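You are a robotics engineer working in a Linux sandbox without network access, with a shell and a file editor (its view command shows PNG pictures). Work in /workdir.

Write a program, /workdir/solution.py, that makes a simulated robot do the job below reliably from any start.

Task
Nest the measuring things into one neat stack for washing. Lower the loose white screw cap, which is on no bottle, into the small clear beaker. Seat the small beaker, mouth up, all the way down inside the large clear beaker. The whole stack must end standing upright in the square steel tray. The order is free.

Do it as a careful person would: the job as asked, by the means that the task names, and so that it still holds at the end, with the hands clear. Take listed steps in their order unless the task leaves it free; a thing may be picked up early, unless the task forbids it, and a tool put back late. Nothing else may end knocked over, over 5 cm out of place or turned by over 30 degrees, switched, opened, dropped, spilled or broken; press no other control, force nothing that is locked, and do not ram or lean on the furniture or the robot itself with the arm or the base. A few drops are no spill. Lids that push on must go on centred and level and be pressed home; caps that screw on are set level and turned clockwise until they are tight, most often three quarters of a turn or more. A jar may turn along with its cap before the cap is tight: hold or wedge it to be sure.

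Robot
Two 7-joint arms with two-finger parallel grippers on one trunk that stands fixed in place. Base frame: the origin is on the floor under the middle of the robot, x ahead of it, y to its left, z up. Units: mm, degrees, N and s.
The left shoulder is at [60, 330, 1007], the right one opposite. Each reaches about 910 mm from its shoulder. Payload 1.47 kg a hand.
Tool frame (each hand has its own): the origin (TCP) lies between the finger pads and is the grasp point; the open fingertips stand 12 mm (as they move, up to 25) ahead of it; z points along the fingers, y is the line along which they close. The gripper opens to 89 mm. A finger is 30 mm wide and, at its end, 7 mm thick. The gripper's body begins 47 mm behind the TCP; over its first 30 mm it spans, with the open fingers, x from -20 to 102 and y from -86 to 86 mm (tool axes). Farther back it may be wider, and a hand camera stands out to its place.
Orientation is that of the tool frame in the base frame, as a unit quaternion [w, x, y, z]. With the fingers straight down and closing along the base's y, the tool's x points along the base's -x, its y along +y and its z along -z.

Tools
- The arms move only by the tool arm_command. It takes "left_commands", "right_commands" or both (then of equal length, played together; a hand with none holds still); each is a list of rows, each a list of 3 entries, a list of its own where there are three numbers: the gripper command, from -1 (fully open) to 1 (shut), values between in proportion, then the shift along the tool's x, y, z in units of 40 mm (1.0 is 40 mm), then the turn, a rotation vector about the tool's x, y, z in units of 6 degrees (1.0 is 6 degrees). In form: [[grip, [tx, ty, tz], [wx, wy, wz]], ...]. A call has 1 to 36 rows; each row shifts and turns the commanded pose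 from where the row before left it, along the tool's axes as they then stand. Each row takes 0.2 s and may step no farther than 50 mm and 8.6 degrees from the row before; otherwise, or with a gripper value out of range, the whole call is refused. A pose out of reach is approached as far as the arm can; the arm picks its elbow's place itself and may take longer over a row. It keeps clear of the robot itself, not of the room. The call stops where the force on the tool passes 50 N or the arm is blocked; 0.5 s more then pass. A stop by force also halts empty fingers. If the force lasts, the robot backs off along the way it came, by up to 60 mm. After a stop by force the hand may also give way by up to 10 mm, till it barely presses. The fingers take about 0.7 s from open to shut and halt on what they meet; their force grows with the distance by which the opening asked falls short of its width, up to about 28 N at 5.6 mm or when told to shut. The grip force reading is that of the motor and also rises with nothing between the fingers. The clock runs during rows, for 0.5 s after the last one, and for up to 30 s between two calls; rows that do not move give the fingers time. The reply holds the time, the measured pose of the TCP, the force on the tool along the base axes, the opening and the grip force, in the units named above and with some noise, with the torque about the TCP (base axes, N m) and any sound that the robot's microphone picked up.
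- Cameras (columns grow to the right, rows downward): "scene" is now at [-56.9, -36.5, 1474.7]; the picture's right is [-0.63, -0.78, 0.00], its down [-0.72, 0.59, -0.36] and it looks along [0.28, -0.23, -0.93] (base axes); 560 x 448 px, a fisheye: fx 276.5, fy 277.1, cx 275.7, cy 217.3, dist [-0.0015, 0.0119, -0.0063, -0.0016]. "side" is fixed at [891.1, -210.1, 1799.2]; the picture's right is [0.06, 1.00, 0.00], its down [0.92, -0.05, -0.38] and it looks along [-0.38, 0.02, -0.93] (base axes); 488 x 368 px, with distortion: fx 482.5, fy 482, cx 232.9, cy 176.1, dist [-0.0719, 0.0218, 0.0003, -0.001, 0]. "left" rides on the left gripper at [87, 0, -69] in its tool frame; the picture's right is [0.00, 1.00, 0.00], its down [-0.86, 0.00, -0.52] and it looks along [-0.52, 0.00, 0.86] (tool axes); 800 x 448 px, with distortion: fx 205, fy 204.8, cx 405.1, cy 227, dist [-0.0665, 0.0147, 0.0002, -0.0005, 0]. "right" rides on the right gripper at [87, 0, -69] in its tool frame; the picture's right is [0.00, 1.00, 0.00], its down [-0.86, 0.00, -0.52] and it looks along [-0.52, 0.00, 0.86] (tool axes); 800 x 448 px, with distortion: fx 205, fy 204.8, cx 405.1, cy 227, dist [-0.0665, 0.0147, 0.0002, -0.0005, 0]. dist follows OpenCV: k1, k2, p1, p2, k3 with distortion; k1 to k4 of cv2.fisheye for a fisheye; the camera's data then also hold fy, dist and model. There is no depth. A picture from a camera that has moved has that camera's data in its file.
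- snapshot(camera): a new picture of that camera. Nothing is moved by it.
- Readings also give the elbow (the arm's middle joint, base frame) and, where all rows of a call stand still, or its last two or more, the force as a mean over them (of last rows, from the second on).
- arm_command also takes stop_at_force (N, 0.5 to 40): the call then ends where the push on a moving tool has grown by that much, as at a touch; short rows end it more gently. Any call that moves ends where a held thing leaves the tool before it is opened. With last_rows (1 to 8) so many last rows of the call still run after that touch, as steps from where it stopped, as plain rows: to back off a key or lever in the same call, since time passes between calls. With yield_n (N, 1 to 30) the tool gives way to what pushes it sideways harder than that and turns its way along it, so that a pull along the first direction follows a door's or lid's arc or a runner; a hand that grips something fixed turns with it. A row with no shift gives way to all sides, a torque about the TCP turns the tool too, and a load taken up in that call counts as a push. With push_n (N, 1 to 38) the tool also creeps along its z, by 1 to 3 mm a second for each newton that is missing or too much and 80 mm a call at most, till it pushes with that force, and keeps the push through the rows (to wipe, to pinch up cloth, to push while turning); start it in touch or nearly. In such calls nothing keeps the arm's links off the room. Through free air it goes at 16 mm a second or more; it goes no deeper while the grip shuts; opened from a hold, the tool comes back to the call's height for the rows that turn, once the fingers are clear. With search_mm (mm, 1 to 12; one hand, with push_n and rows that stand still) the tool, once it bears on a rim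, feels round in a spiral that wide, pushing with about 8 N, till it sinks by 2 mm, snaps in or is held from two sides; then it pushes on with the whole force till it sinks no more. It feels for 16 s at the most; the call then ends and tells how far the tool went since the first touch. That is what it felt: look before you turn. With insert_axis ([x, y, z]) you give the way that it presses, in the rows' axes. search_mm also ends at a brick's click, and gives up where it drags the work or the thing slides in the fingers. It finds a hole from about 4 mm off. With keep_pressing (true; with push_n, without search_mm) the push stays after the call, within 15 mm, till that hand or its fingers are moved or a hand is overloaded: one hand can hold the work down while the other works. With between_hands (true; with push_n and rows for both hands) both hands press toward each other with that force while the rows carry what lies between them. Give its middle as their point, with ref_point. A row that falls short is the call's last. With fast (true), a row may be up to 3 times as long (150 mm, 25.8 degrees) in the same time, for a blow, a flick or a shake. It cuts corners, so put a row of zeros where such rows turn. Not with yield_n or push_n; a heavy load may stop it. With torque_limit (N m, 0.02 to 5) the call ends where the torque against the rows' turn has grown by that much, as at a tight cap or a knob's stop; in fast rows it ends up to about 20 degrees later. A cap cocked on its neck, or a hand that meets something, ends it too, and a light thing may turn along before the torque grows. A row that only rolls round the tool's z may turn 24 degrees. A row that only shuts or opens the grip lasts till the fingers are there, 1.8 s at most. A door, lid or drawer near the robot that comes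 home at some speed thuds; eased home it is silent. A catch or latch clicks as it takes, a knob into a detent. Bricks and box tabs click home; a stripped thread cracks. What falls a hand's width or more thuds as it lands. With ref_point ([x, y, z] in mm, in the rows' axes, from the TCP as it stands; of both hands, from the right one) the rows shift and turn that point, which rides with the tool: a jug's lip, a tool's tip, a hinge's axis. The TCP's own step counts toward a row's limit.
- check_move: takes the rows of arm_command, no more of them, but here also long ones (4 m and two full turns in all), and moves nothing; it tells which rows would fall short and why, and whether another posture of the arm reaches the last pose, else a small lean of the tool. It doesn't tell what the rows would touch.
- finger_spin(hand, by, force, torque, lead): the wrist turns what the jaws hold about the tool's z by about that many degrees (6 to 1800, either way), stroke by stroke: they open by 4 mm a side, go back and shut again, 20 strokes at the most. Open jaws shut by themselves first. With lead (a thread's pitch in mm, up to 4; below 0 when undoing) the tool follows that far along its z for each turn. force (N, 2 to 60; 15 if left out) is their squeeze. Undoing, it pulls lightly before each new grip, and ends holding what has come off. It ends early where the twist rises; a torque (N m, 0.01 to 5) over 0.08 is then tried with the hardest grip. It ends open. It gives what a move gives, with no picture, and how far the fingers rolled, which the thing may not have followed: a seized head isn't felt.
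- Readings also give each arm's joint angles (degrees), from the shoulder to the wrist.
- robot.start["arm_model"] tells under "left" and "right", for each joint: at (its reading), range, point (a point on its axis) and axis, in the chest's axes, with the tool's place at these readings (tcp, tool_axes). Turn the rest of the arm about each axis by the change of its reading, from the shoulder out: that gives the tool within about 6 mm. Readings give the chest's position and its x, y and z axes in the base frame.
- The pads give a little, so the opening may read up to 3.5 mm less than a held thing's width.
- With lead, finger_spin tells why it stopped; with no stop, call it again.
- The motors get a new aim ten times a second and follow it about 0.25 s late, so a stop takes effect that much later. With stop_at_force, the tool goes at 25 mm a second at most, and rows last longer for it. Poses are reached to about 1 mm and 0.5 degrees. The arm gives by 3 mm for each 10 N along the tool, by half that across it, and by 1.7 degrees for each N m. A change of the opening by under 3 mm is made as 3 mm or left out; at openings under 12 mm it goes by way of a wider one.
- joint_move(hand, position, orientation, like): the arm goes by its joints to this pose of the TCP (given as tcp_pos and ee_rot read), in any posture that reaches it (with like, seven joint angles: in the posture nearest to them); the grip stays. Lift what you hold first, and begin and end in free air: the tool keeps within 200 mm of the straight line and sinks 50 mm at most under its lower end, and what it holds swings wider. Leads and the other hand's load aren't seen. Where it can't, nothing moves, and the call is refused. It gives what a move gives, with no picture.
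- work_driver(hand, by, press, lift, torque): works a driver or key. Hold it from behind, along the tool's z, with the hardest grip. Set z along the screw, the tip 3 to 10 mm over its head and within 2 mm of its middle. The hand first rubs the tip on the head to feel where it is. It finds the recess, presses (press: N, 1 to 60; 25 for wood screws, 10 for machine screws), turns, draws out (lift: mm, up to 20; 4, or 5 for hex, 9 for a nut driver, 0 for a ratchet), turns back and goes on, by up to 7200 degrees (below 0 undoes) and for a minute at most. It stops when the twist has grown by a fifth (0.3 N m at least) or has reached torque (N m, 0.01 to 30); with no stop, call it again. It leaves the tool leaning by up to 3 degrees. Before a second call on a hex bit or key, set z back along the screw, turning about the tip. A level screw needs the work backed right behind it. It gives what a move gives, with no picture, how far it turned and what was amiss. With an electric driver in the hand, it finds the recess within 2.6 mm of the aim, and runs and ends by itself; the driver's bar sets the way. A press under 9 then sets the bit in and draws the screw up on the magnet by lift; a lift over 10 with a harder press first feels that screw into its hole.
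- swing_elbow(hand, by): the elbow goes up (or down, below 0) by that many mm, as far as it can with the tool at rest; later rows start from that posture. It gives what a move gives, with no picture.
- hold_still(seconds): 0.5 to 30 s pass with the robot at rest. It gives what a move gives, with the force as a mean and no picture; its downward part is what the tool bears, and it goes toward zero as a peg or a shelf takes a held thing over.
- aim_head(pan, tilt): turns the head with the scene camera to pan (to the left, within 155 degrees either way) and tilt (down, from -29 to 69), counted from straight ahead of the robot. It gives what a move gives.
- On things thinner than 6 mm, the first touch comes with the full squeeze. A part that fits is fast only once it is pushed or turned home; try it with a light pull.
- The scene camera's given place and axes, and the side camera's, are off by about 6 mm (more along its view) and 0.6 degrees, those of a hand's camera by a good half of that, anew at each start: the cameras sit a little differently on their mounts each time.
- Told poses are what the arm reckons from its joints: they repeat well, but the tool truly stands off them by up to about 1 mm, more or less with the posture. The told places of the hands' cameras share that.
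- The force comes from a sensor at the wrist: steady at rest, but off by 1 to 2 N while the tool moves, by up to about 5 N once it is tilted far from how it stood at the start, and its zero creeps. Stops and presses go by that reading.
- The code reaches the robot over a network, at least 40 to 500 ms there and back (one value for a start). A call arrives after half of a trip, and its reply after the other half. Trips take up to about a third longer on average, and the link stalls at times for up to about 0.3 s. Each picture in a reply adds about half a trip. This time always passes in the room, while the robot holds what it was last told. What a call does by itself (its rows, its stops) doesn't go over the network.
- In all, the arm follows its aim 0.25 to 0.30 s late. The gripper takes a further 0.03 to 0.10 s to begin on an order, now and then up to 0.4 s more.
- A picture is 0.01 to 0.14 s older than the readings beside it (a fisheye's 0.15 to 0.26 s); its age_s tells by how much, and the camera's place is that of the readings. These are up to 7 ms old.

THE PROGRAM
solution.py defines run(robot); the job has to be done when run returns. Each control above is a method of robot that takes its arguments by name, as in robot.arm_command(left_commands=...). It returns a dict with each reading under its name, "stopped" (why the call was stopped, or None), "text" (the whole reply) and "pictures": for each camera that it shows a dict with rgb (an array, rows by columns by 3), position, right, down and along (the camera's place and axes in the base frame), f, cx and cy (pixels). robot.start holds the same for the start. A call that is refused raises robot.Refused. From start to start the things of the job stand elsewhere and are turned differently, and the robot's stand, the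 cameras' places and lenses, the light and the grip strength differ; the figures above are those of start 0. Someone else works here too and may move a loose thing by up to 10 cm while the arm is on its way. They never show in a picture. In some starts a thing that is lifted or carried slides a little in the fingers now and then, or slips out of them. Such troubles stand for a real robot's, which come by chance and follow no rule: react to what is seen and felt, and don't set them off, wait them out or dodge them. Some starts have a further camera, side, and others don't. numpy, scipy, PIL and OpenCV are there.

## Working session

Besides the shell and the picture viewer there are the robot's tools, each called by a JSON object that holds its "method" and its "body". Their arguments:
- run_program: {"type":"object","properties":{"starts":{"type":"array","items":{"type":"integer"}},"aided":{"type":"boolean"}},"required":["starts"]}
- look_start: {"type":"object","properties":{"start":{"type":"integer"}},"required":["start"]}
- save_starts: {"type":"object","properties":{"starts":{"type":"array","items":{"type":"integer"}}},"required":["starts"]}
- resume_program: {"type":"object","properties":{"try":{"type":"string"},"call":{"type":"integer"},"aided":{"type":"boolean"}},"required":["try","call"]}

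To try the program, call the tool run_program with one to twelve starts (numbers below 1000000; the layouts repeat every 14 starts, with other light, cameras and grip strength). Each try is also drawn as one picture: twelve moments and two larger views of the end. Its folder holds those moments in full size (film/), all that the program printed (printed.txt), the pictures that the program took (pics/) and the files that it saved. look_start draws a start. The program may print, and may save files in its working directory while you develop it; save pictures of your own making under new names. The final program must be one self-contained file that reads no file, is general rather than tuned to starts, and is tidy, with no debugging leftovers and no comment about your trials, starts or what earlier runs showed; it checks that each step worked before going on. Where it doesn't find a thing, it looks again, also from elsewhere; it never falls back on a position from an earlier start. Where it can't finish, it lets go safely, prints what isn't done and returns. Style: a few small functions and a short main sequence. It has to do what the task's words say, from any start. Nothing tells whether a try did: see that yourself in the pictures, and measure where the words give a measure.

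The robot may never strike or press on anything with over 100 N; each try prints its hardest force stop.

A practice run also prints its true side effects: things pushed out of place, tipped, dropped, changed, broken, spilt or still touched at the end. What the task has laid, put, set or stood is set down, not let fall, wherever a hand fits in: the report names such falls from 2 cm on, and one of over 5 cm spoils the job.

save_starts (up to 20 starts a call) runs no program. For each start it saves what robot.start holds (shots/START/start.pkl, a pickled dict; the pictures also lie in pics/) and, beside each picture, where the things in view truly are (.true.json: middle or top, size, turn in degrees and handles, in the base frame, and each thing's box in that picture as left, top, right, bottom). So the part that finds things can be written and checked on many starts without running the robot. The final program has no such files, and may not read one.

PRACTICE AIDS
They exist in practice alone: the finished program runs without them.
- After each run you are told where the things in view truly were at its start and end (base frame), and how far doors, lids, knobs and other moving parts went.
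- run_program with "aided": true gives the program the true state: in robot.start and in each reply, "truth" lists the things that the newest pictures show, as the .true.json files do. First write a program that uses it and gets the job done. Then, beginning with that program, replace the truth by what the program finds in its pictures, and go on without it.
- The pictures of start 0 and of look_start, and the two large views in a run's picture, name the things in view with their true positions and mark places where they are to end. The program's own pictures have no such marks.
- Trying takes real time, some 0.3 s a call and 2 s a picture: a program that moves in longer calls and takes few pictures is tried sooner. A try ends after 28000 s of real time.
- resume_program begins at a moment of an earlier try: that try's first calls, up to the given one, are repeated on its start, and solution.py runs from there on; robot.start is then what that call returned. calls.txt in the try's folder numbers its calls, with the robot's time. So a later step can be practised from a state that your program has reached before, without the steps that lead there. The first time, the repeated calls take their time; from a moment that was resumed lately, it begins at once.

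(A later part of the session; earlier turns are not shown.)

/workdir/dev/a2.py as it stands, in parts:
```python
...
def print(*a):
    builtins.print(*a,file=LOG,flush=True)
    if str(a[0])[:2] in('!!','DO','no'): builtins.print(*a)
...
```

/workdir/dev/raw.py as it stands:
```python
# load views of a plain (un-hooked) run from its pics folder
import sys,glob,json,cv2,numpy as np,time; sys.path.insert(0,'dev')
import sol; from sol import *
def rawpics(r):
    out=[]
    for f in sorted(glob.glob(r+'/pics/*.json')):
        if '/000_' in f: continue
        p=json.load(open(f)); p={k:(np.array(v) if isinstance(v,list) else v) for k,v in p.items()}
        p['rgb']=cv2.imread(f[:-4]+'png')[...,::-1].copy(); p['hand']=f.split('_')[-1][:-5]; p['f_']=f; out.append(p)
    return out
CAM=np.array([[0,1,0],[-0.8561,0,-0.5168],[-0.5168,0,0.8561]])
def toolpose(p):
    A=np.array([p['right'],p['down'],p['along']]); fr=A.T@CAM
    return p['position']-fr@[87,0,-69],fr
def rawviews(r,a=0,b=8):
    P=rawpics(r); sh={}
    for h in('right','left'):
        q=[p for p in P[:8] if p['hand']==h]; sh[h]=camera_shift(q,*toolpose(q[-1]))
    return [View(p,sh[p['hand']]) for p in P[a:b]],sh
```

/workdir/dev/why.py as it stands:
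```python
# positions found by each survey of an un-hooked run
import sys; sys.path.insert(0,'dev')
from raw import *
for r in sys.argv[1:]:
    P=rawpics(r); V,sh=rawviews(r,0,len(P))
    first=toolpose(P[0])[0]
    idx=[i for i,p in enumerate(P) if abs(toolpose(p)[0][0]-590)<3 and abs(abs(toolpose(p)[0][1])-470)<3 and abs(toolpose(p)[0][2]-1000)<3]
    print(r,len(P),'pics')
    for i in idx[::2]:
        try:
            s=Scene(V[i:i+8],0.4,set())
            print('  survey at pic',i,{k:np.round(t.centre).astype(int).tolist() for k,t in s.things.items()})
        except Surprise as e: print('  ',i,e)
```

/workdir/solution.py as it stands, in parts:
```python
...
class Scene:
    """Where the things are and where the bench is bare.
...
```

View /tmp/m.png

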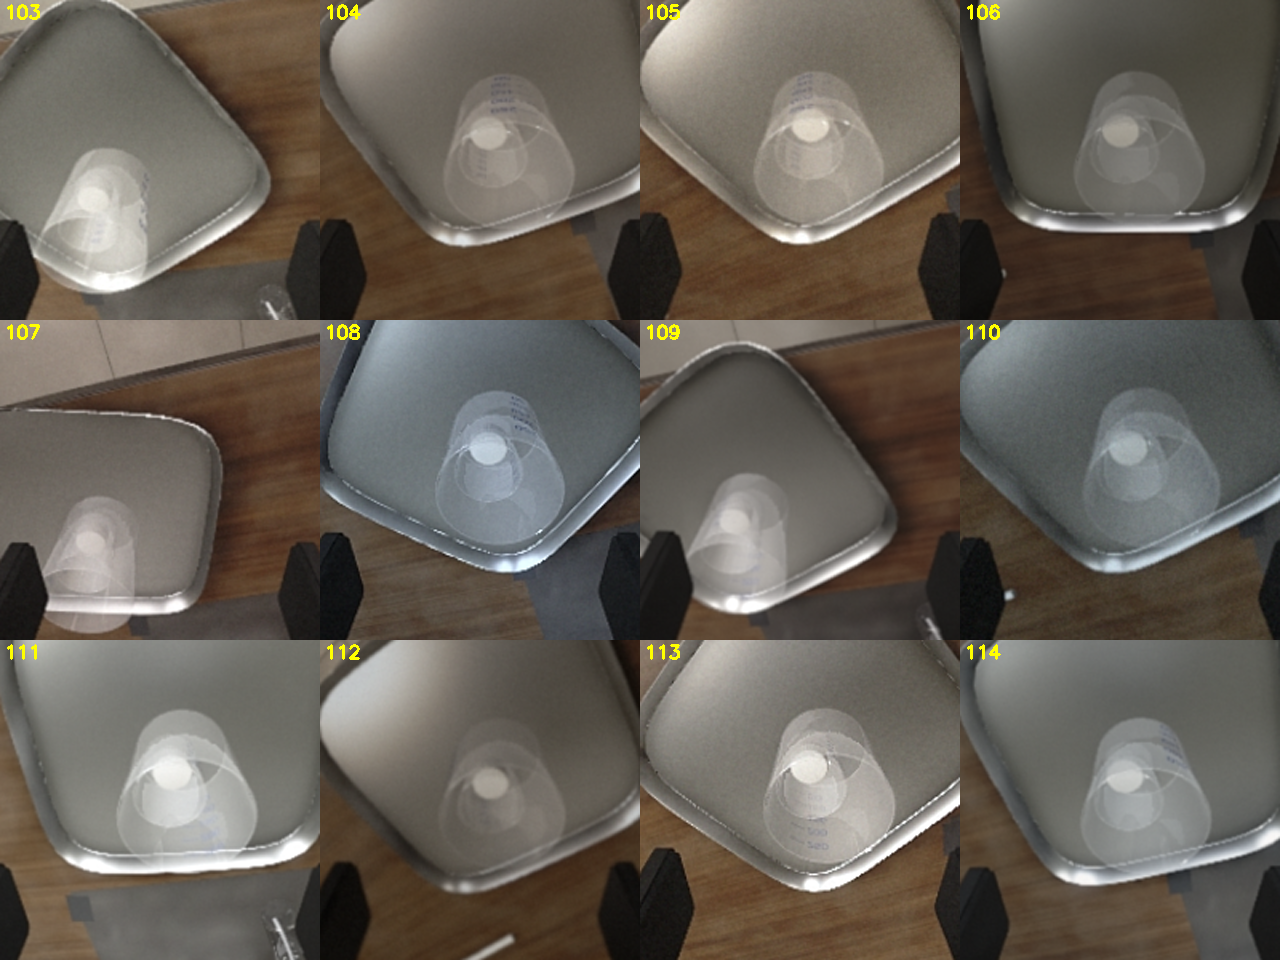

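{"method": "run_program", "body": {"starts": [115,116,117,118,119,120,121,122,123,124,125,126]}}

```text
start 115: the program ran to its end; ended at 204 s after 113 calls; force stops 0; side effects: none; picture: runs/021_start115/film.png
truly, at the start (base frame, mm): spare screw cap middle [585.0, 205.0, 789.0], turned -24.0 degrees; beaker small top [714.0, 177.0, 784.0], turned 136.0 degrees; small beaker middle [714.0, 177.0, 808.0], turned 136.0 degrees; beaker top [622.0, -73.0, 784.0], turned 107.0 degrees; large beaker middle [622.0, -73.0, 824.0], turned 107.0 degrees; drip tray top [750.0, -398.0, 784.0], turned -95.0 degrees
truly, at the end (base frame, mm): spare screw cap middle [754.0, -403.0, 801.0], turned -31.0 degrees; beaker small top [755.0, -401.0, 792.0], turned 94.0 degrees; small beaker middle [755.0, -401.0, 816.0], turned 94.0 degrees; beaker top [757.0, -394.0, 788.0], turned 75.0 degrees; large beaker middle [757.0, -394.0, 828.0], turned 75.0 degrees; drip tray top [750.0, -398.0, 784.0], turned -95.0 degrees; drip tray middle [750.0, -398.0, 791.0], turned -95.0 degrees; overcap middle [853.0, 435.0, 914.0], turned -78.0 degrees; clear square bottle pump head middle [853.0, 435.0, 916.0], slid to -0.0 (shut 0.0, open 5.0); short treatment pump middle [853.0, 435.0, 848.0], turned -78.0 degrees
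truly, parts that move: clear square bottle pump head slides from 0 (shut) to 5 (open) mm: -0 at the start, -0 to -0 on the way, -0 at the end; clear lotion sample bottle pump head slides from 0 (shut) to 5 (open) mm: -0 at the start, -0 to -0 on the way, -0 at the end; clear round bottle pump head slides from 0 (shut) to 5 (open) mm: -0 at the start, -0 to -0 on the way, -0 at the end; first spare pump head slides from 0 (shut) to 5 (open) mm: -0 at the start, -0 to -0 on the way, -0 at the end; scale tare key slides from 0 (shut) to 2 (open) mm: -0 at the start, -0 to -0 on the way, -0 at the end
Trouble: the cap is not where it should be.

start 116: the program ran to its end; ended at 156 s after 80 calls; force stops 0; side effects: none; picture: runs/021_start116/film.png
truly, at the start (base frame, mm): spare screw cap middle [579.0, 157.0, 789.0], turned -46.0 degrees; beaker small top [633.0, 378.0, 784.0], turned -34.0 degrees; small beaker middle [633.0, 378.0, 808.0], turned -34.0 degrees; beaker top [613.0, 279.0, 784.0], turned -79.0 degrees; large beaker middle [613.0, 279.0, 824.0], turned -79.0 degrees; drip tray top [612.0, -206.0, 784.0], turned -79.0 degrees
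truly, at the end (base frame, mm): spare screw cap middle [623.0, -211.0, 801.0], turned -81.0 degrees; beaker small top [621.0, -209.0, 792.0], turned -80.0 degrees; small beaker middle [621.0, -209.0, 816.0], turned -80.0 degrees; beaker top [621.0, -200.0, 788.0], turned -117.0 degrees; large beaker middle [621.0, -200.0, 828.0], turned -117.0 degrees; drip tray top [612.0, -206.0, 784.0], turned -79.0 degrees; overcap middle [803.0, 435.0, 914.0], turned -78.0 degrees; clear square bottle pump head middle [803.0, 435.0, 916.0], slid to -0.0 (shut 0.0, open 5.0); drip tray middle [612.0, -206.0, 791.0], turned -79.0 degrees; short treatment pump middle [803.0, 435.0, 848.0], turned -78.0 degrees; square bottle middle [803.0, 435.0, 838.0], turned -78.0 degrees; stirring paddle middle [785.0, -507.0, 784.0], turned -87.0 degrees
truly, parts that move: clear square bottle pump head slides from 0 (shut) to 5 (open) mm: -0 at the start, -0 to -0 on the way, -0 at the end; clear lotion sample bottle pump head slides from 0 (shut) to 5 (open) mm: -0 at the start, -0 to -0 on the way, -0 at the end; clear round bottle pump head slides from 0 (shut) to 5 (open) mm: -0 at the start, -0 to -0 on the way, -0 at the end; brown slim bottle pump head slides from 0 (shut) to 5 (open) mm: -0 at the start, -0 to -0 on the way, -0 at the end

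start 117: the program ran to its end; ended at 155 s after 79 calls; force stops 0; side effects: none; picture: runs/021_start117/film.png
truly, at the start (base frame, mm): spare screw cap middle [645.0, 414.0, 789.0], turned -128.0 degrees; beaker small top [528.0, 70.0, 784.0], turned 71.0 degrees; small beaker middle [528.0, 70.0, 808.0], turned 71.0 degrees; beaker top [672.0, 317.0, 784.0], turned -141.0 degrees; large beaker middle [672.0, 317.0, 824.0], turned -141.0 degrees; drip tray top [620.0, -138.0, 784.0], turned -57.0 degrees; drip tray middle [620.0, -138.0, 791.0], turned -57.0 degrees
truly, at the end (base frame, mm): spare screw cap middle [617.0, -142.0, 801.0], turned -23.0 degrees; beaker small top [618.0, -139.0, 792.0], turned 63.0 degrees; small beaker middle [618.0, -139.0, 816.0], turned 63.0 degrees; beaker top [617.0, -134.0, 788.0], turned -178.0 degrees; large beaker middle [617.0, -134.0, 828.0], turned -178.0 degrees; drip tray top [620.0, -138.0, 784.0], turned -57.0 degrees; overcap middle [803.0, 485.0, 914.0], turned -78.0 degrees; clear square bottle pump head middle [803.0, 485.0, 916.0], slid to -0.0 (shut 0.0, open 5.0); short treatment pump middle [803.0, 485.0, 848.0], turned -78.0 degrees; square bottle middle [803.0, 485.0, 838.0], turned -78.0 degrees; drip tray middle [620.0, -138.0, 791.0], turned -57.0 degrees; stirring paddle middle [785.0, -525.0, 784.0], turned -87.0 degrees
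truly, parts that move: clear square bottle pump head slides from 0 (shut) to 5 (open) mm: -0 at the start, -0 to -0 on the way, -0 at the end; clear lotion sample bottle pump head slides from 0 (shut) to 5 (open) mm: -0 at the start, -0 to -0 on the way, -0 at the end; clear round bottle pump head slides from 0 (shut) to 5 (open) mm: -0 at the start, -0 to -0 on the way, -0 at the end; first spare pump head slides from 0 (shut) to 5 (open) mm: -0 at the start, -0 to -0 on the way, -0 at the end

start 118: the program ran to its end; ended at 282 s after 118 calls; force stops 0; side effects: none; picture: runs/021_start118/film.png
truly, at the start (base frame, mm): spare screw cap middle [674.0, 403.0, 789.0], turned 5.0 degrees; beaker small top [591.0, 241.0, 784.0], turned 102.0 degrees; small beaker middle [591.0, 241.0, 808.0], turned 102.0 degrees; beaker top [719.0, -8.0, 784.0], turned -95.0 degrees; large beaker middle [719.0, -8.0, 824.0], turned -95.0 degrees; drip tray top [646.0, -271.0, 784.0], turned 91.0 degrees
truly, at the end (base frame, mm): spare screw cap middle [650.0, -283.0, 801.0], turned -70.0 degrees; beaker small top [649.0, -282.0, 792.0], turned 39.0 degrees; small beaker middle [649.0, -282.0, 816.0], turned 39.0 degrees; beaker top [651.0, -273.0, 788.0], turned -121.0 degrees; large beaker middle [651.0, -273.0, 828.0], turned -121.0 degrees; drip tray top [646.0, -271.0, 784.0], turned 91.0 degrees; drip tray middle [646.0, -271.0, 791.0], turned 91.0 degrees; overcap middle [803.0, 435.0, 914.0], turned -78.0 degrees; clear square bottle pump head middle [803.0, 435.0, 916.0], slid to -0.0 (shut 0.0, open 5.0); short treatment pump middle [803.0, 435.0, 848.0], turned -78.0 degrees; square bottle middle [803.0, 435.0, 838.0],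 turned -78.0 degrees
truly, parts that move: clear square bottle pump head slides from 0 (shut) to 5 (open) mm: -0 at the start, -0 to -0 on the way, -0 at the end; clear lotion sample bottle pump head slides from 0 (shut) to 5 (open) mm: -0 at the start, -0 to -0 on the way, -0 at the end; clear round bottle pump head slides from 0 (shut) to 5 (open) mm: -0 at the start, -0 to -0 on the way, -0 at the end; brown slim bottle pump head slides from 0 (shut) to 5 (open) mm: -0 at the start, -0 to -0 on the way, -0 at the end

start 119: the program ran to its end; ended at 224 s after 114 calls; force stops 0; side effects: none; picture: runs/021_start119/film.png
truly, at the start (base frame, mm): spare screw cap middle [664.0, 324.0, 789.0], turned 22.0 degrees; beaker small top [617.0, -61.0, 784.0], turned 49.0 degrees; small beaker middle [617.0, -61.0, 808.0], turned 49.0 degrees; beaker top [703.0, 29.0, 784.0], turned -74.0 degrees; large beaker middle [703.0, 29.0, 824.0], turned -74.0 degrees; drip tray top [622.0, -319.0, 784.0], turned 10.0 degrees
truly, at the end (base frame, mm): spare screw cap middle [627.0, -322.0, 801.0], turned -38.0 degrees; beaker small top [628.0, -319.0, 792.0], turned 24.0 degrees; small beaker middle [628.0, -319.0, 816.0], turned 24.0 degrees; beaker top [629.0, -310.0, 788.0], turned -108.0 degrees; large beaker middle [629.0, -310.0, 828.0], turned -108.0 degrees; drip tray top [622.0, -319.0, 784.0], turned 10.0 degrees; drip tray middle [622.0, -319.0, 791.0], turned 10.0 degrees; overcap middle [803.0, 435.0, 914.0], turned -78.0 degrees; clear square bottle pump head middle [803.0, 435.0, 916.0], slid to -0.0 (shut 0.0, open 5.0); short treatment pump middle [803.0, 435.0, 848.0], turned -78.0 degrees; square bottle middle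 [803.0, 435.0, 838.0], turned -78.0 degrees
truly, parts that move: clear square bottle pump head slides from 0 (shut) to 5 (open) mm: -0 at the start, -0 to -0 on the way, -0 at the end; clear lotion sample bottle pump head slides from 0 (shut) to 5 (open) mm: -0 at the start, -0 to -0 on the way, -0 at the end; clear round bottle pump head slides from 0 (shut) to 5 (open) mm: -0 at the start, -0 to -0 on the way, -0 at the end; first spare pump head slides from 0 (shut) to 5 (open) mm: -0 at the start, -0 to -0 on the way, -0 at the end; third spare pump head slides from 0 (shut) to 5 (open) mm: -0 at the start, -0 to -0 on the way, -0 at the end
Trouble: the large beaker is not where it should be.

start 120: the program ran to its end; ended at 170 s after 82 calls; force stops 0; side effects: none; picture: runs/021_start120/film.png
truly, at the start (base frame, mm): spare screw cap middle [682.0, 421.0, 789.0], turned 20.0 degrees; beaker small top [635.0, 303.0, 784.0], turned 22.0 degrees; small beaker middle [635.0, 303.0, 808.0], turned 22.0 degrees; beaker top [654.0, 146.0, 784.0], turned -19.0 degrees; large beaker middle [654.0, 146.0, 824.0], turned -19.0 degrees; drip tray top [685.0, -177.0, 784.0], turned -107.0 degrees
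truly, at the end (base frame, mm): spare screw cap middle [690.0, -185.0, 801.0], turned -46.0 degrees; beaker small top [688.0, -182.0, 792.0], turned -18.0 degrees; small beaker middle [688.0, -182.0, 816.0], turned -18.0 degrees; beaker top [688.0, -173.0, 788.0], turned -44.0 degrees; large beaker middle [688.0, -173.0, 828.0], turned -44.0 degrees; drip tray top [685.0, -177.0, 784.0], turned -107.0 degrees; overcap middle [853.0, 535.0, 914.0], turned -78.0 degrees; clear square bottle pump head middle [853.0, 535.0, 916.0], slid to -0.0 (shut 0.0, open 5.0); drip tray middle [685.0, -177.0, 791.0], turned -107.0 degrees; short treatment pump middle [853.0, 535.0, 848.0], turned -78.0 degrees
truly, parts that move: clear square bottle pump head slides from 0 (shut) to 5 (open) mm: -0 at the start, -0 to -0 on the way, -0 at the end; clear lotion sample bottle pump head slides from 0 (shut) to 5 (open) mm: -0 at the start, -0 to -0 on the way, -0 at the end; clear round bottle pump head slides from 0 (shut) to 5 (open) mm: -0 at the start, -0 to -0 on the way, -0 at the end

start 121: the program ran to its end; ended at 152 s after 83 calls; force stops 0; side effects: none; picture: runs/021_start121/film.png
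truly, at the start (base frame, mm): spare screw cap middle [717.0, 191.0, 789.0], turned -93.0 degrees; beaker small top [631.0, 8.0, 784.0], turned 18.0 degrees; small beaker middle [631.0, 8.0, 808.0], turned 18.0 degrees; beaker top [622.0, 276.0, 784.0], turned 26.0 degrees; large beaker middle [622.0, 276.0, 824.0], turned 26.0 degrees; drip tray top [615.0, -196.0, 784.0], turned -106.0 degrees; drip tray middle [615.0, -196.0, 791.0], turned -106.0 degrees
truly, at the end (base frame, mm): spare screw cap middle [618.0, -196.0, 801.0], turned 161.0 degrees; beaker small top [618.0, -194.0, 792.0], turned -1.0 degrees; small beaker middle [618.0, -194.0, 816.0], turned -1.0 degrees; beaker top [617.0, -185.0, 788.0], turned -14.0 degrees; large beaker middle [617.0, -185.0, 828.0], turned -14.0 degrees; drip tray top [615.0, -196.0, 784.0], turned -106.0 degrees; short treatment pump middle [803.0, 485.0, 848.0], turned -78.0 degrees; drip tray middle [615.0, -196.0, 791.0], turned -106.0 degrees; square bottle middle [803.0, 485.0, 838.0], turned -78.0 degrees
truly, parts that move: clear square bottle pump head slides from 0 (shut) to 5 (open) mm: -0 at the start, -0 to -0 on the way, -0 at the end; clear lotion sample bottle pump head slides from 0 (shut) to 5 (open) mm: -0 at the start, -0 to -0 on the way, -0 at the end; clear round bottle pump head slides from 0 (shut) to 5 (open) mm: -0 at the start, -0 to -0 on the way, -0 at the end; first spare pump head slides from 0 (shut) to 5 (open) mm: -0 at the start, -0 to -0 on the way, -0 at the end

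start 122: the program ran to its end; ended at 225 s after 109 calls; force stops 0; side effects: none; picture: runs/021_start122/film.png
truly, at the start (base frame, mm): spare screw cap middle [666.0, 253.0, 789.0], turned 47.0 degrees; beaker small top [594.0, 299.0, 784.0], turned 175.0 degrees; small beaker middle [594.0, 299.0, 808.0], turned 175.0 degrees; beaker top [663.0, 118.0, 784.0], turned -114.0 degrees; large beaker middle [663.0, 118.0, 824.0], turned -114.0 degrees; drip tray top [631.0, -193.0, 784.0], turned -49.0 degrees; drip tray middle [631.0, -193.0, 791.0], turned -49.0 degrees
truly, at the end (base frame, mm): spare screw cap middle [638.0, -194.0, 801.0], turned 165.0 degrees; beaker small top [637.0, -192.0, 792.0], turned 152.0 degrees; small beaker middle [637.0, -192.0, 816.0], turned 152.0 degrees; beaker top [636.0, -182.0, 788.0], turned -135.0 degrees; large beaker middle [636.0, -182.0, 828.0], turned -135.0 degrees; drip tray top [631.0, -193.0, 784.0], turned -49.0 degrees; short treatment pump middle [803.0, 485.0, 848.0], turned -78.0 degrees; drip tray middle [631.0, -193.0, 791.0], turned -49.0 degrees; square bottle middle [803.0, 485.0, 838.0], turned -78.0 degrees; stirring paddle middle [737.0, -610.0, 784.0], turned -87.0 degrees
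truly, parts that move: clear square bottle pump head slides from 0 (shut) to 5 (open) mm: -0 at the start, -0 to -0 on the way, -0 at the end; clear lotion sample bottle pump head slides from 0 (shut) to 5 (open) mm: -0 at the start, -0 to -0 on the way, -0 at the end; clear round bottle pump head slides from 0 (shut) to 5 (open) mm: -0 at the start, -0 to -0 on the way, -0 at the end; first spare pump head slides from 0 (shut) to 5 (open) mm: -0 at the start, -0 to -0 on the way, -0 at the end
Trouble: the cap is not where it should be.

start 123: the program ran to its end; ended at 148 s after 80 calls; force stops 0; side effects: none; picture: runs/021_start123/film.png
truly, at the start (base frame, mm): spare screw cap middle [570.0, 359.0, 789.0], turned 82.0 degrees; beaker small top [600.0, 165.0, 784.0], turned -70.0 degrees; small beaker middle [600.0, 165.0, 808.0], turned -70.0 degrees; beaker top [697.0, 250.0, 784.0], turned 109.0 degrees; large beaker middle [697.0, 250.0, 824.0], turned 109.0 degrees; drip tray top [617.0, -164.0, 784.0], turned 26.0 degrees; drip tray middle [617.0, -164.0, 791.0], turned 26.0 degrees
truly, at the end (base frame, mm): spare screw cap middle [624.0, -162.0, 801.0], turned 43.0 degrees; beaker small top [621.0, -161.0, 792.0], turned -94.0 degrees; small beaker middle [621.0, -161.0, 816.0], turned -94.0 degrees; beaker top [621.0, -156.0, 788.0], turned 76.0 degrees; large beaker middle [621.0, -156.0, 828.0], turned 76.0 degrees; drip tray top [617.0, -164.0, 784.0], turned 26.0 degrees; overcap middle [803.0, 485.0, 914.0], turned -78.0 degrees; clear square bottle pump head middle [803.0, 485.0, 916.0], slid to -0.0 (shut 0.0, open 5.0); short treatment pump middle [803.0, 485.0, 848.0], turned -78.0 degrees;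 drip tray middle [617.0, -164.0, 791.0], turned 26.0 degrees; square bottle middle [803.0, 485.0, 838.0], turned -78.0 degrees; stirring paddle middle [786.0, -473.0, 784.0], turned -87.0 degrees
truly, parts that move: clear square bottle pump head slides from 0 (shut) to 5 (open) mm: -0 at the start, -0 to -0 on the way, -0 at the end; clear lotion sample bottle pump head slides from 0 (shut) to 5 (open) mm: -0 at the start, -0 to -0 on the way, -0 at the end; clear round bottle pump head slides from 0 (shut) to 5 (open) mm: -0 at the start, -0 to -0 on the way, -0 at the end; brown slim bottle pump head slides from 0 (shut) to 5 (open) mm: -0 at the start, -0 to -0 on the way, -0 at the end

start 124: the program ran to its end; ended at 213 s after 99 calls; force stops 0; side effects: none; picture: runs/021_start124/film.png
truly, at the start (base frame, mm): spare screw cap middle [667.0, 226.0, 789.0], turned 107.0 degrees; beaker small top [656.0, 138.0, 784.0], turned -73.0 degrees; small beaker middle [656.0, 138.0, 808.0], turned -73.0 degrees; beaker top [702.0, -28.0, 784.0], turned 164.0 degrees; large beaker middle [702.0, -28.0, 824.0], turned 164.0 degrees; drip tray top [658.0, -259.0, 784.0], turned -169.0 degrees; drip tray middle [658.0, -259.0, 791.0], turned -169.0 degrees
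truly, at the end (base frame, mm): spare screw cap middle [662.0, -265.0, 801.0], turned 58.0 degrees; beaker small top [663.0, -265.0, 792.0], turned -115.0 degrees; small beaker middle [663.0, -265.0, 816.0], turned -115.0 degrees; beaker top [664.0, -260.0, 788.0], turned 146.0 degrees; large beaker middle [664.0, -260.0, 828.0], turned 146.0 degrees; drip tray top [658.0, -259.0, 784.0], turned -169.0 degrees; drip tray middle [658.0, -259.0, 791.0], turned -169.0 degrees; overcap middle [803.0, 485.0, 914.0], turned -78.0 degrees; clear square bottle pump head middle [803.0, 485.0, 916.0], slid to -0.0 (shut 0.0, open 5.0); short treatment pump middle [803.0, 485.0, 848.0], turned -78.0 degrees; square bottle middle [803.0, 485.0, 838.0], turned -78.0 degrees; stirring paddle middle [785.0, -538.0, 784.0], turned -87.0 degrees
truly, parts that move: clear square bottle pump head slides from 0 (shut) to 5 (open) mm: -0 at the start, -0 to -0 on the way, -0 at the end; clear lotion sample bottle pump head slides from 0 (shut) to 5 (open) mm: -0 at the start, -0 to -0 on the way, -0 at the end; clear round bottle pump head slides from 0 (shut) to 5 (open) mm: -0 at the start, -0 to -0 on the way, -0 at the end; brown slim bottle pump head slides from 0 (shut) to 5 (open) mm: -0 at the start, -0 to -0 on the way, -0 at the end

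start 125: the program ran to its end; ended at 141 s after 81 calls; force stops 0; side effects: none; picture: runs/021_start125/film.png
truly, at the start (base frame, mm): spare screw cap middle [540.0, 424.0, 789.0], turned -5.0 degrees; beaker small top [613.0, 234.0, 784.0], turned -107.0 degrees; small beaker middle [613.0, 234.0, 808.0], turned -107.0 degrees; beaker top [573.0, 104.0, 784.0], turned 120.0 degrees; large beaker middle [573.0, 104.0, 824.0], turned 120.0 degrees; drip tray top [564.0, -122.0, 784.0], turned 176.0 degrees; drip tray middle [564.0, -122.0, 791.0], turned 176.0 degrees
truly, at the end (base frame, mm): spare screw cap middle [571.0, -129.0, 801.0], turned -66.0 degrees; beaker small top [569.0, -127.0, 792.0], turned -145.0 degrees; small beaker middle [569.0, -127.0, 816.0], turned -145.0 degrees; beaker top [568.0, -118.0, 788.0], turned 101.0 degrees; large beaker middle [568.0, -118.0, 828.0], turned 101.0 degrees; drip tray top [564.0, -122.0, 784.0], turned 176.0 degrees; overcap middle [753.0, 435.0, 914.0], turned -78.0 degrees; clear square bottle pump head middle [753.0, 435.0, 916.0], slid to -0.0 (shut 0.0, open 5.0); short treatment pump middle [753.0, 435.0, 848.0], turned -78.0 degrees; square bottle middle [753.0, 435.0, 838.0], turned -78.0 degrees; stirring paddle middle [735.0, -461.0, 784.0], turned -87.0 degrees; overcap middle [840.0, 545.0, 946.0], turned -90.0 degrees; brown slim bottle pump head middle [840.0, 545.0, 948.0], slid to -0.0 (shut 0.0, open 5.0); drip tray middle [564.0, -122.0, 791.0], turned 176.0 degrees; medium treatment pump middle [840.0, 545.0, 864.0], turned -90.0 degrees; slim bottle middle [835.0, 475.0, 854.0], turned -90.0 degrees
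truly, parts that move: clear square bottle pump head slides from 0 (shut) to 5 (open) mm: -0 at the start, -0 to -0 on the way, -0 at the end; brown slim bottle pump head slides from 0 (shut) to 5 (open) mm: -0 at the start, -0 to -0 on the way, -0 at the end; clear lotion sample bottle pump head slides from 0 (shut) to 5 (open) mm: -0 at the start, -0 to -0 on the way, -0 at the end; clear round bottle pump head slides from 0 (shut) to 5 (open) mm: -0 at the start, -0 to -0 on the way, -0 at the end; first spare pump head slides from 0 (shut) to 5 (open) mm: -0 at the start, -0 to -0 on the way, -0 at the end

start 126: the program ran to its end; ended at 215 s after 102 calls; force stops 0; side effects: none; picture: runs/021_start126/film.png
truly, at the start (base frame, mm): spare screw cap middle [658.0, -67.0, 789.0], turned -155.0 degrees; beaker small top [622.0, 25.0, 784.0], turned 69.0 degrees; small beaker middle [622.0, 25.0, 808.0], turned 69.0 degrees; beaker top [739.0, 0.0, 784.0], turned -53.0 degrees; large beaker middle [739.0, 0.0, 824.0], turned -53.0 degrees; drip tray top [673.0, -447.0, 784.0], turned -98.0 degrees
truly, at the end (base frame, mm): spare screw cap middle [677.0, -452.0, 801.0], turned 72.0 degrees; beaker small top [678.0, -449.0, 792.0], turned 2.0 degrees; small beaker middle [678.0, -449.0, 816.0], turned 2.0 degrees; beaker top [681.0, -440.0, 788.0], turned -88.0 degrees; large beaker middle [681.0, -440.0, 828.0], turned -88.0 degrees; drip tray top [673.0, -447.0, 784.0], turned -98.0 degrees; drip tray middle [673.0, -447.0, 791.0], turned -98.0 degrees; clear square bottle pump head middle [853.0, 435.0, 916.0], slid to -0.0 (shut 0.0, open 5.0); short treatment pump middle [853.0, 435.0, 848.0], turned -78.0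 degrees
truly, parts that move: clear square bottle pump head slides from 0 (shut) to 5 (open) mm: -0 at the start, -0 to -0 on the way, -0 at the end; clear lotion sample bottle pump head slides from 0 (shut) to 5 (open) mm: -0 at the start, -0 to -0 on the way, -0 at the end; clear round bottle pump head slides from 0 (shut) to 5 (open) mm: -0 at the start, -0 to -0 on the way, -0 at the end; brown slim bottle pump head slides from 0 (shut) to 5 (open) mm: -0 at the start, -0 to -0 on the way, -0 at the end; first spare pump head slides from 0 (shut) to 5 (open) mm: -0 at the start, -0 to -0 on the way, -0 at the end; scale tare key slides from 0 (shut) to 2 (open) mm: -0 at the start, -0 to -0 on the way, -0 at the end
```

```bash
cd /workdir
for s in 115 119 122; do python3 dev/why.py runs/021_start$s > /tmp/why$s.txt 2>&1 & done
python3 - <<'E' > /tmp/w118.txt 2>&1 &
import sys; sys.path.insert(0,'dev')
from raw import *
r='runs/021_start118'
P=rawpics(r); V,sh=rawviews(r,0,len(P))
print(len(P),[tuple(np.round(toolpose(p)[0]).astype(int).tolist()) for p in P[:16]])
orig=Scene.search
def s(self,views,name,step,axes):
    sc,t=orig(self,views,name,step,axes); print('  ',name,len(axes),round(float(sc),2),np.round(t.centre)); return sc,t
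Scene.search=s
for n in (8,14):
    print(n); Scene(V[:n],0.3,set())
E
wait; cat /tmp/why{115,119,122}.txt /tmp/w118.txt
python3 - <<'E'
import cv2,glob,numpy as np
tiles=[]
for s in range(115,127):
    f=sorted(glob.glob(f'/workdir/runs/021_start{s}/pics/*.png'))[-1]
    im=cv2.imread(f)[130:330,300:500]
    im=cv2.resize(im,None,fx=1.6,fy=1.6,interpolation=cv2.INTER_CUBIC)
    cv2.putText(im,str(s),(4,18),0,0.6,(0,255,255),2); tiles.append(im)
cv2.imwrite('/tmp/m.png',np.vstack([np.hstack(tiles[i:i+4]) for i in (0,4,8)]))
E
md5sum solution.py runs/02[01]_start*/solution.py | cut -c1-32 | sort | uniq -c; cat runs/02[01]_start*/printed.txt | sort | uniq -c
```

```text
runs/021_start115 26 pics
  survey at pic 0 {'tray': [752, -400, 790], 'large': [623, -74, 824], 'small': [715, 176, 808], 'cap': [585, 204, 789]}
  survey at pic 9 {'tray': [753, -401, 790], 'large': [623, -74, 824], 'small': [715, 176, 808], 'cap': [617, 162, 789]}
runs/021_start119 26 pics
  survey at pic 0 {'tray': [628, -316, 790], 'large': [701, 29, 824], 'small': [616, -61, 808], 'cap': [661, 322, 789]}
  survey at pic 12 {'tray': [628, -321, 790], 'large': [680, 118, 824], 'small': [616, -61, 808], 'cap': [617, -63, 793]}
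runs/021_start122 26 pics
  survey at pic 0 {'tray': [636, -192, 790], 'large': [661, 118, 824], 'small': [592, 299, 808], 'cap': [662, 253, 789]}
  survey at pic 9 {'tray': [635, -192, 790], 'large': [661, 118, 824], 'small': [592, 299, 808], 'cap': [612, 238, 789]}
25 [(591, -470, 1001), (599, -259, 991), (591, -59, 991), (590, -100, 981), (590, 470, 1002), (601, 260, 990), (590, 61, 992), (590, 99, 981), (531, -130, 1012), (630, -361, 1002), (600, -561, 1011), (531, 130, 1010), (630, 361, 1002), (600, 559, 1011), (673, 403, 840), (591, 240, 889)]
8
   tray 1 0.92 [ 650. -269.  790.]
   large 1 0.53 [720.  -9. 824.]
   large 24 0.42 [842. 407. 815.]
   small 1 0.77 [591. 239. 808.]
   cap 1 0.89 [672. 403. 789.]
14
   tray 1 0.95 [ 649. -269.  790.]
   large 1 0.5 [720.  -9. 824.]
   large 24 0.33 [735.  -9. 815.]
   small 1 0.81 [591. 240. 808.]
   cap 1 0.93 [673. 402. 789.]
     25 b8229838e68c5a80c8253662582aecc0
      5 Trouble: the cap is not where it should be.
      2 Trouble: the large beaker is not where it should be.
```

View /tmp/m.png

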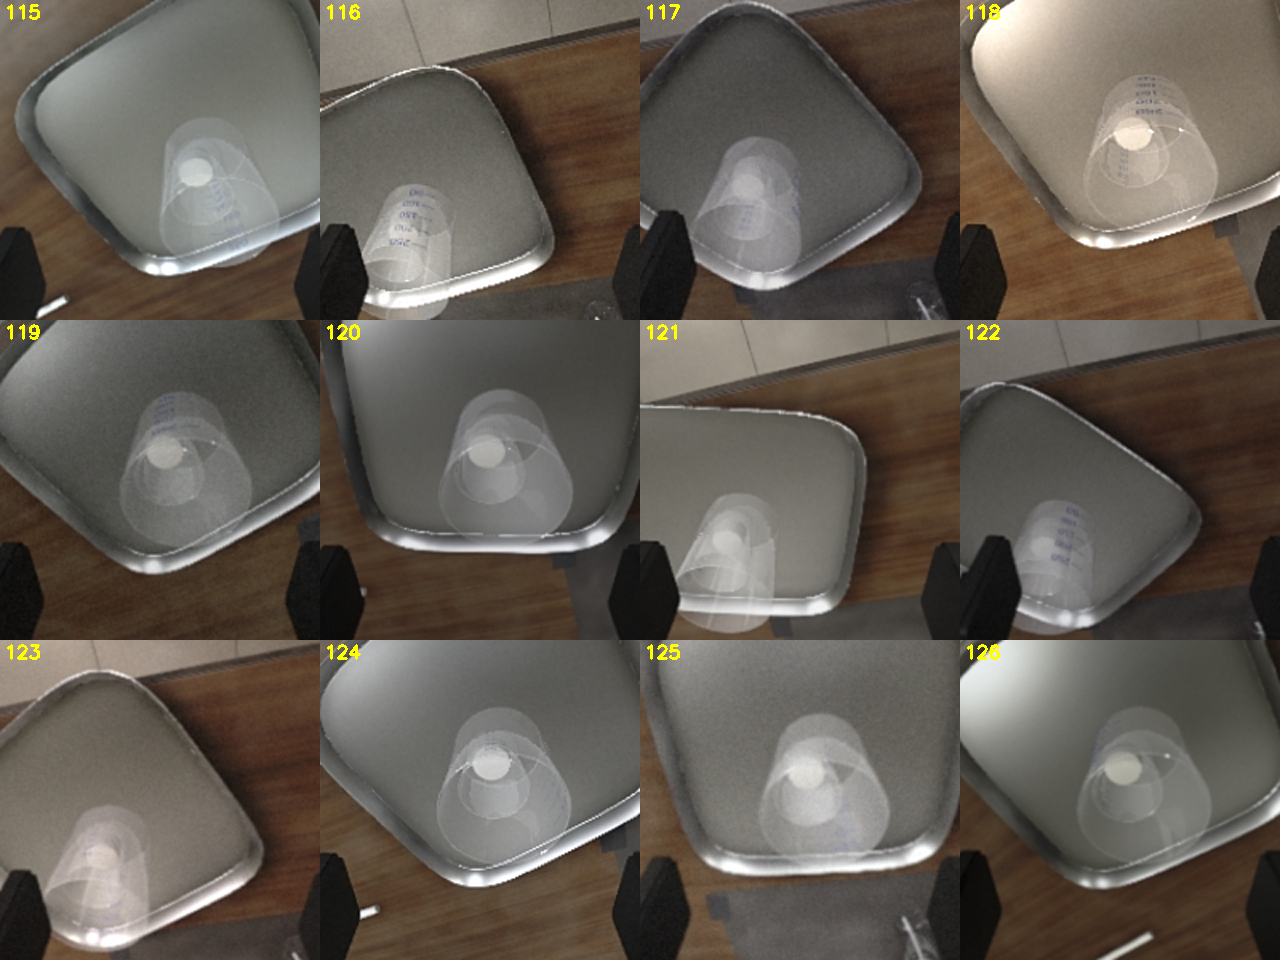

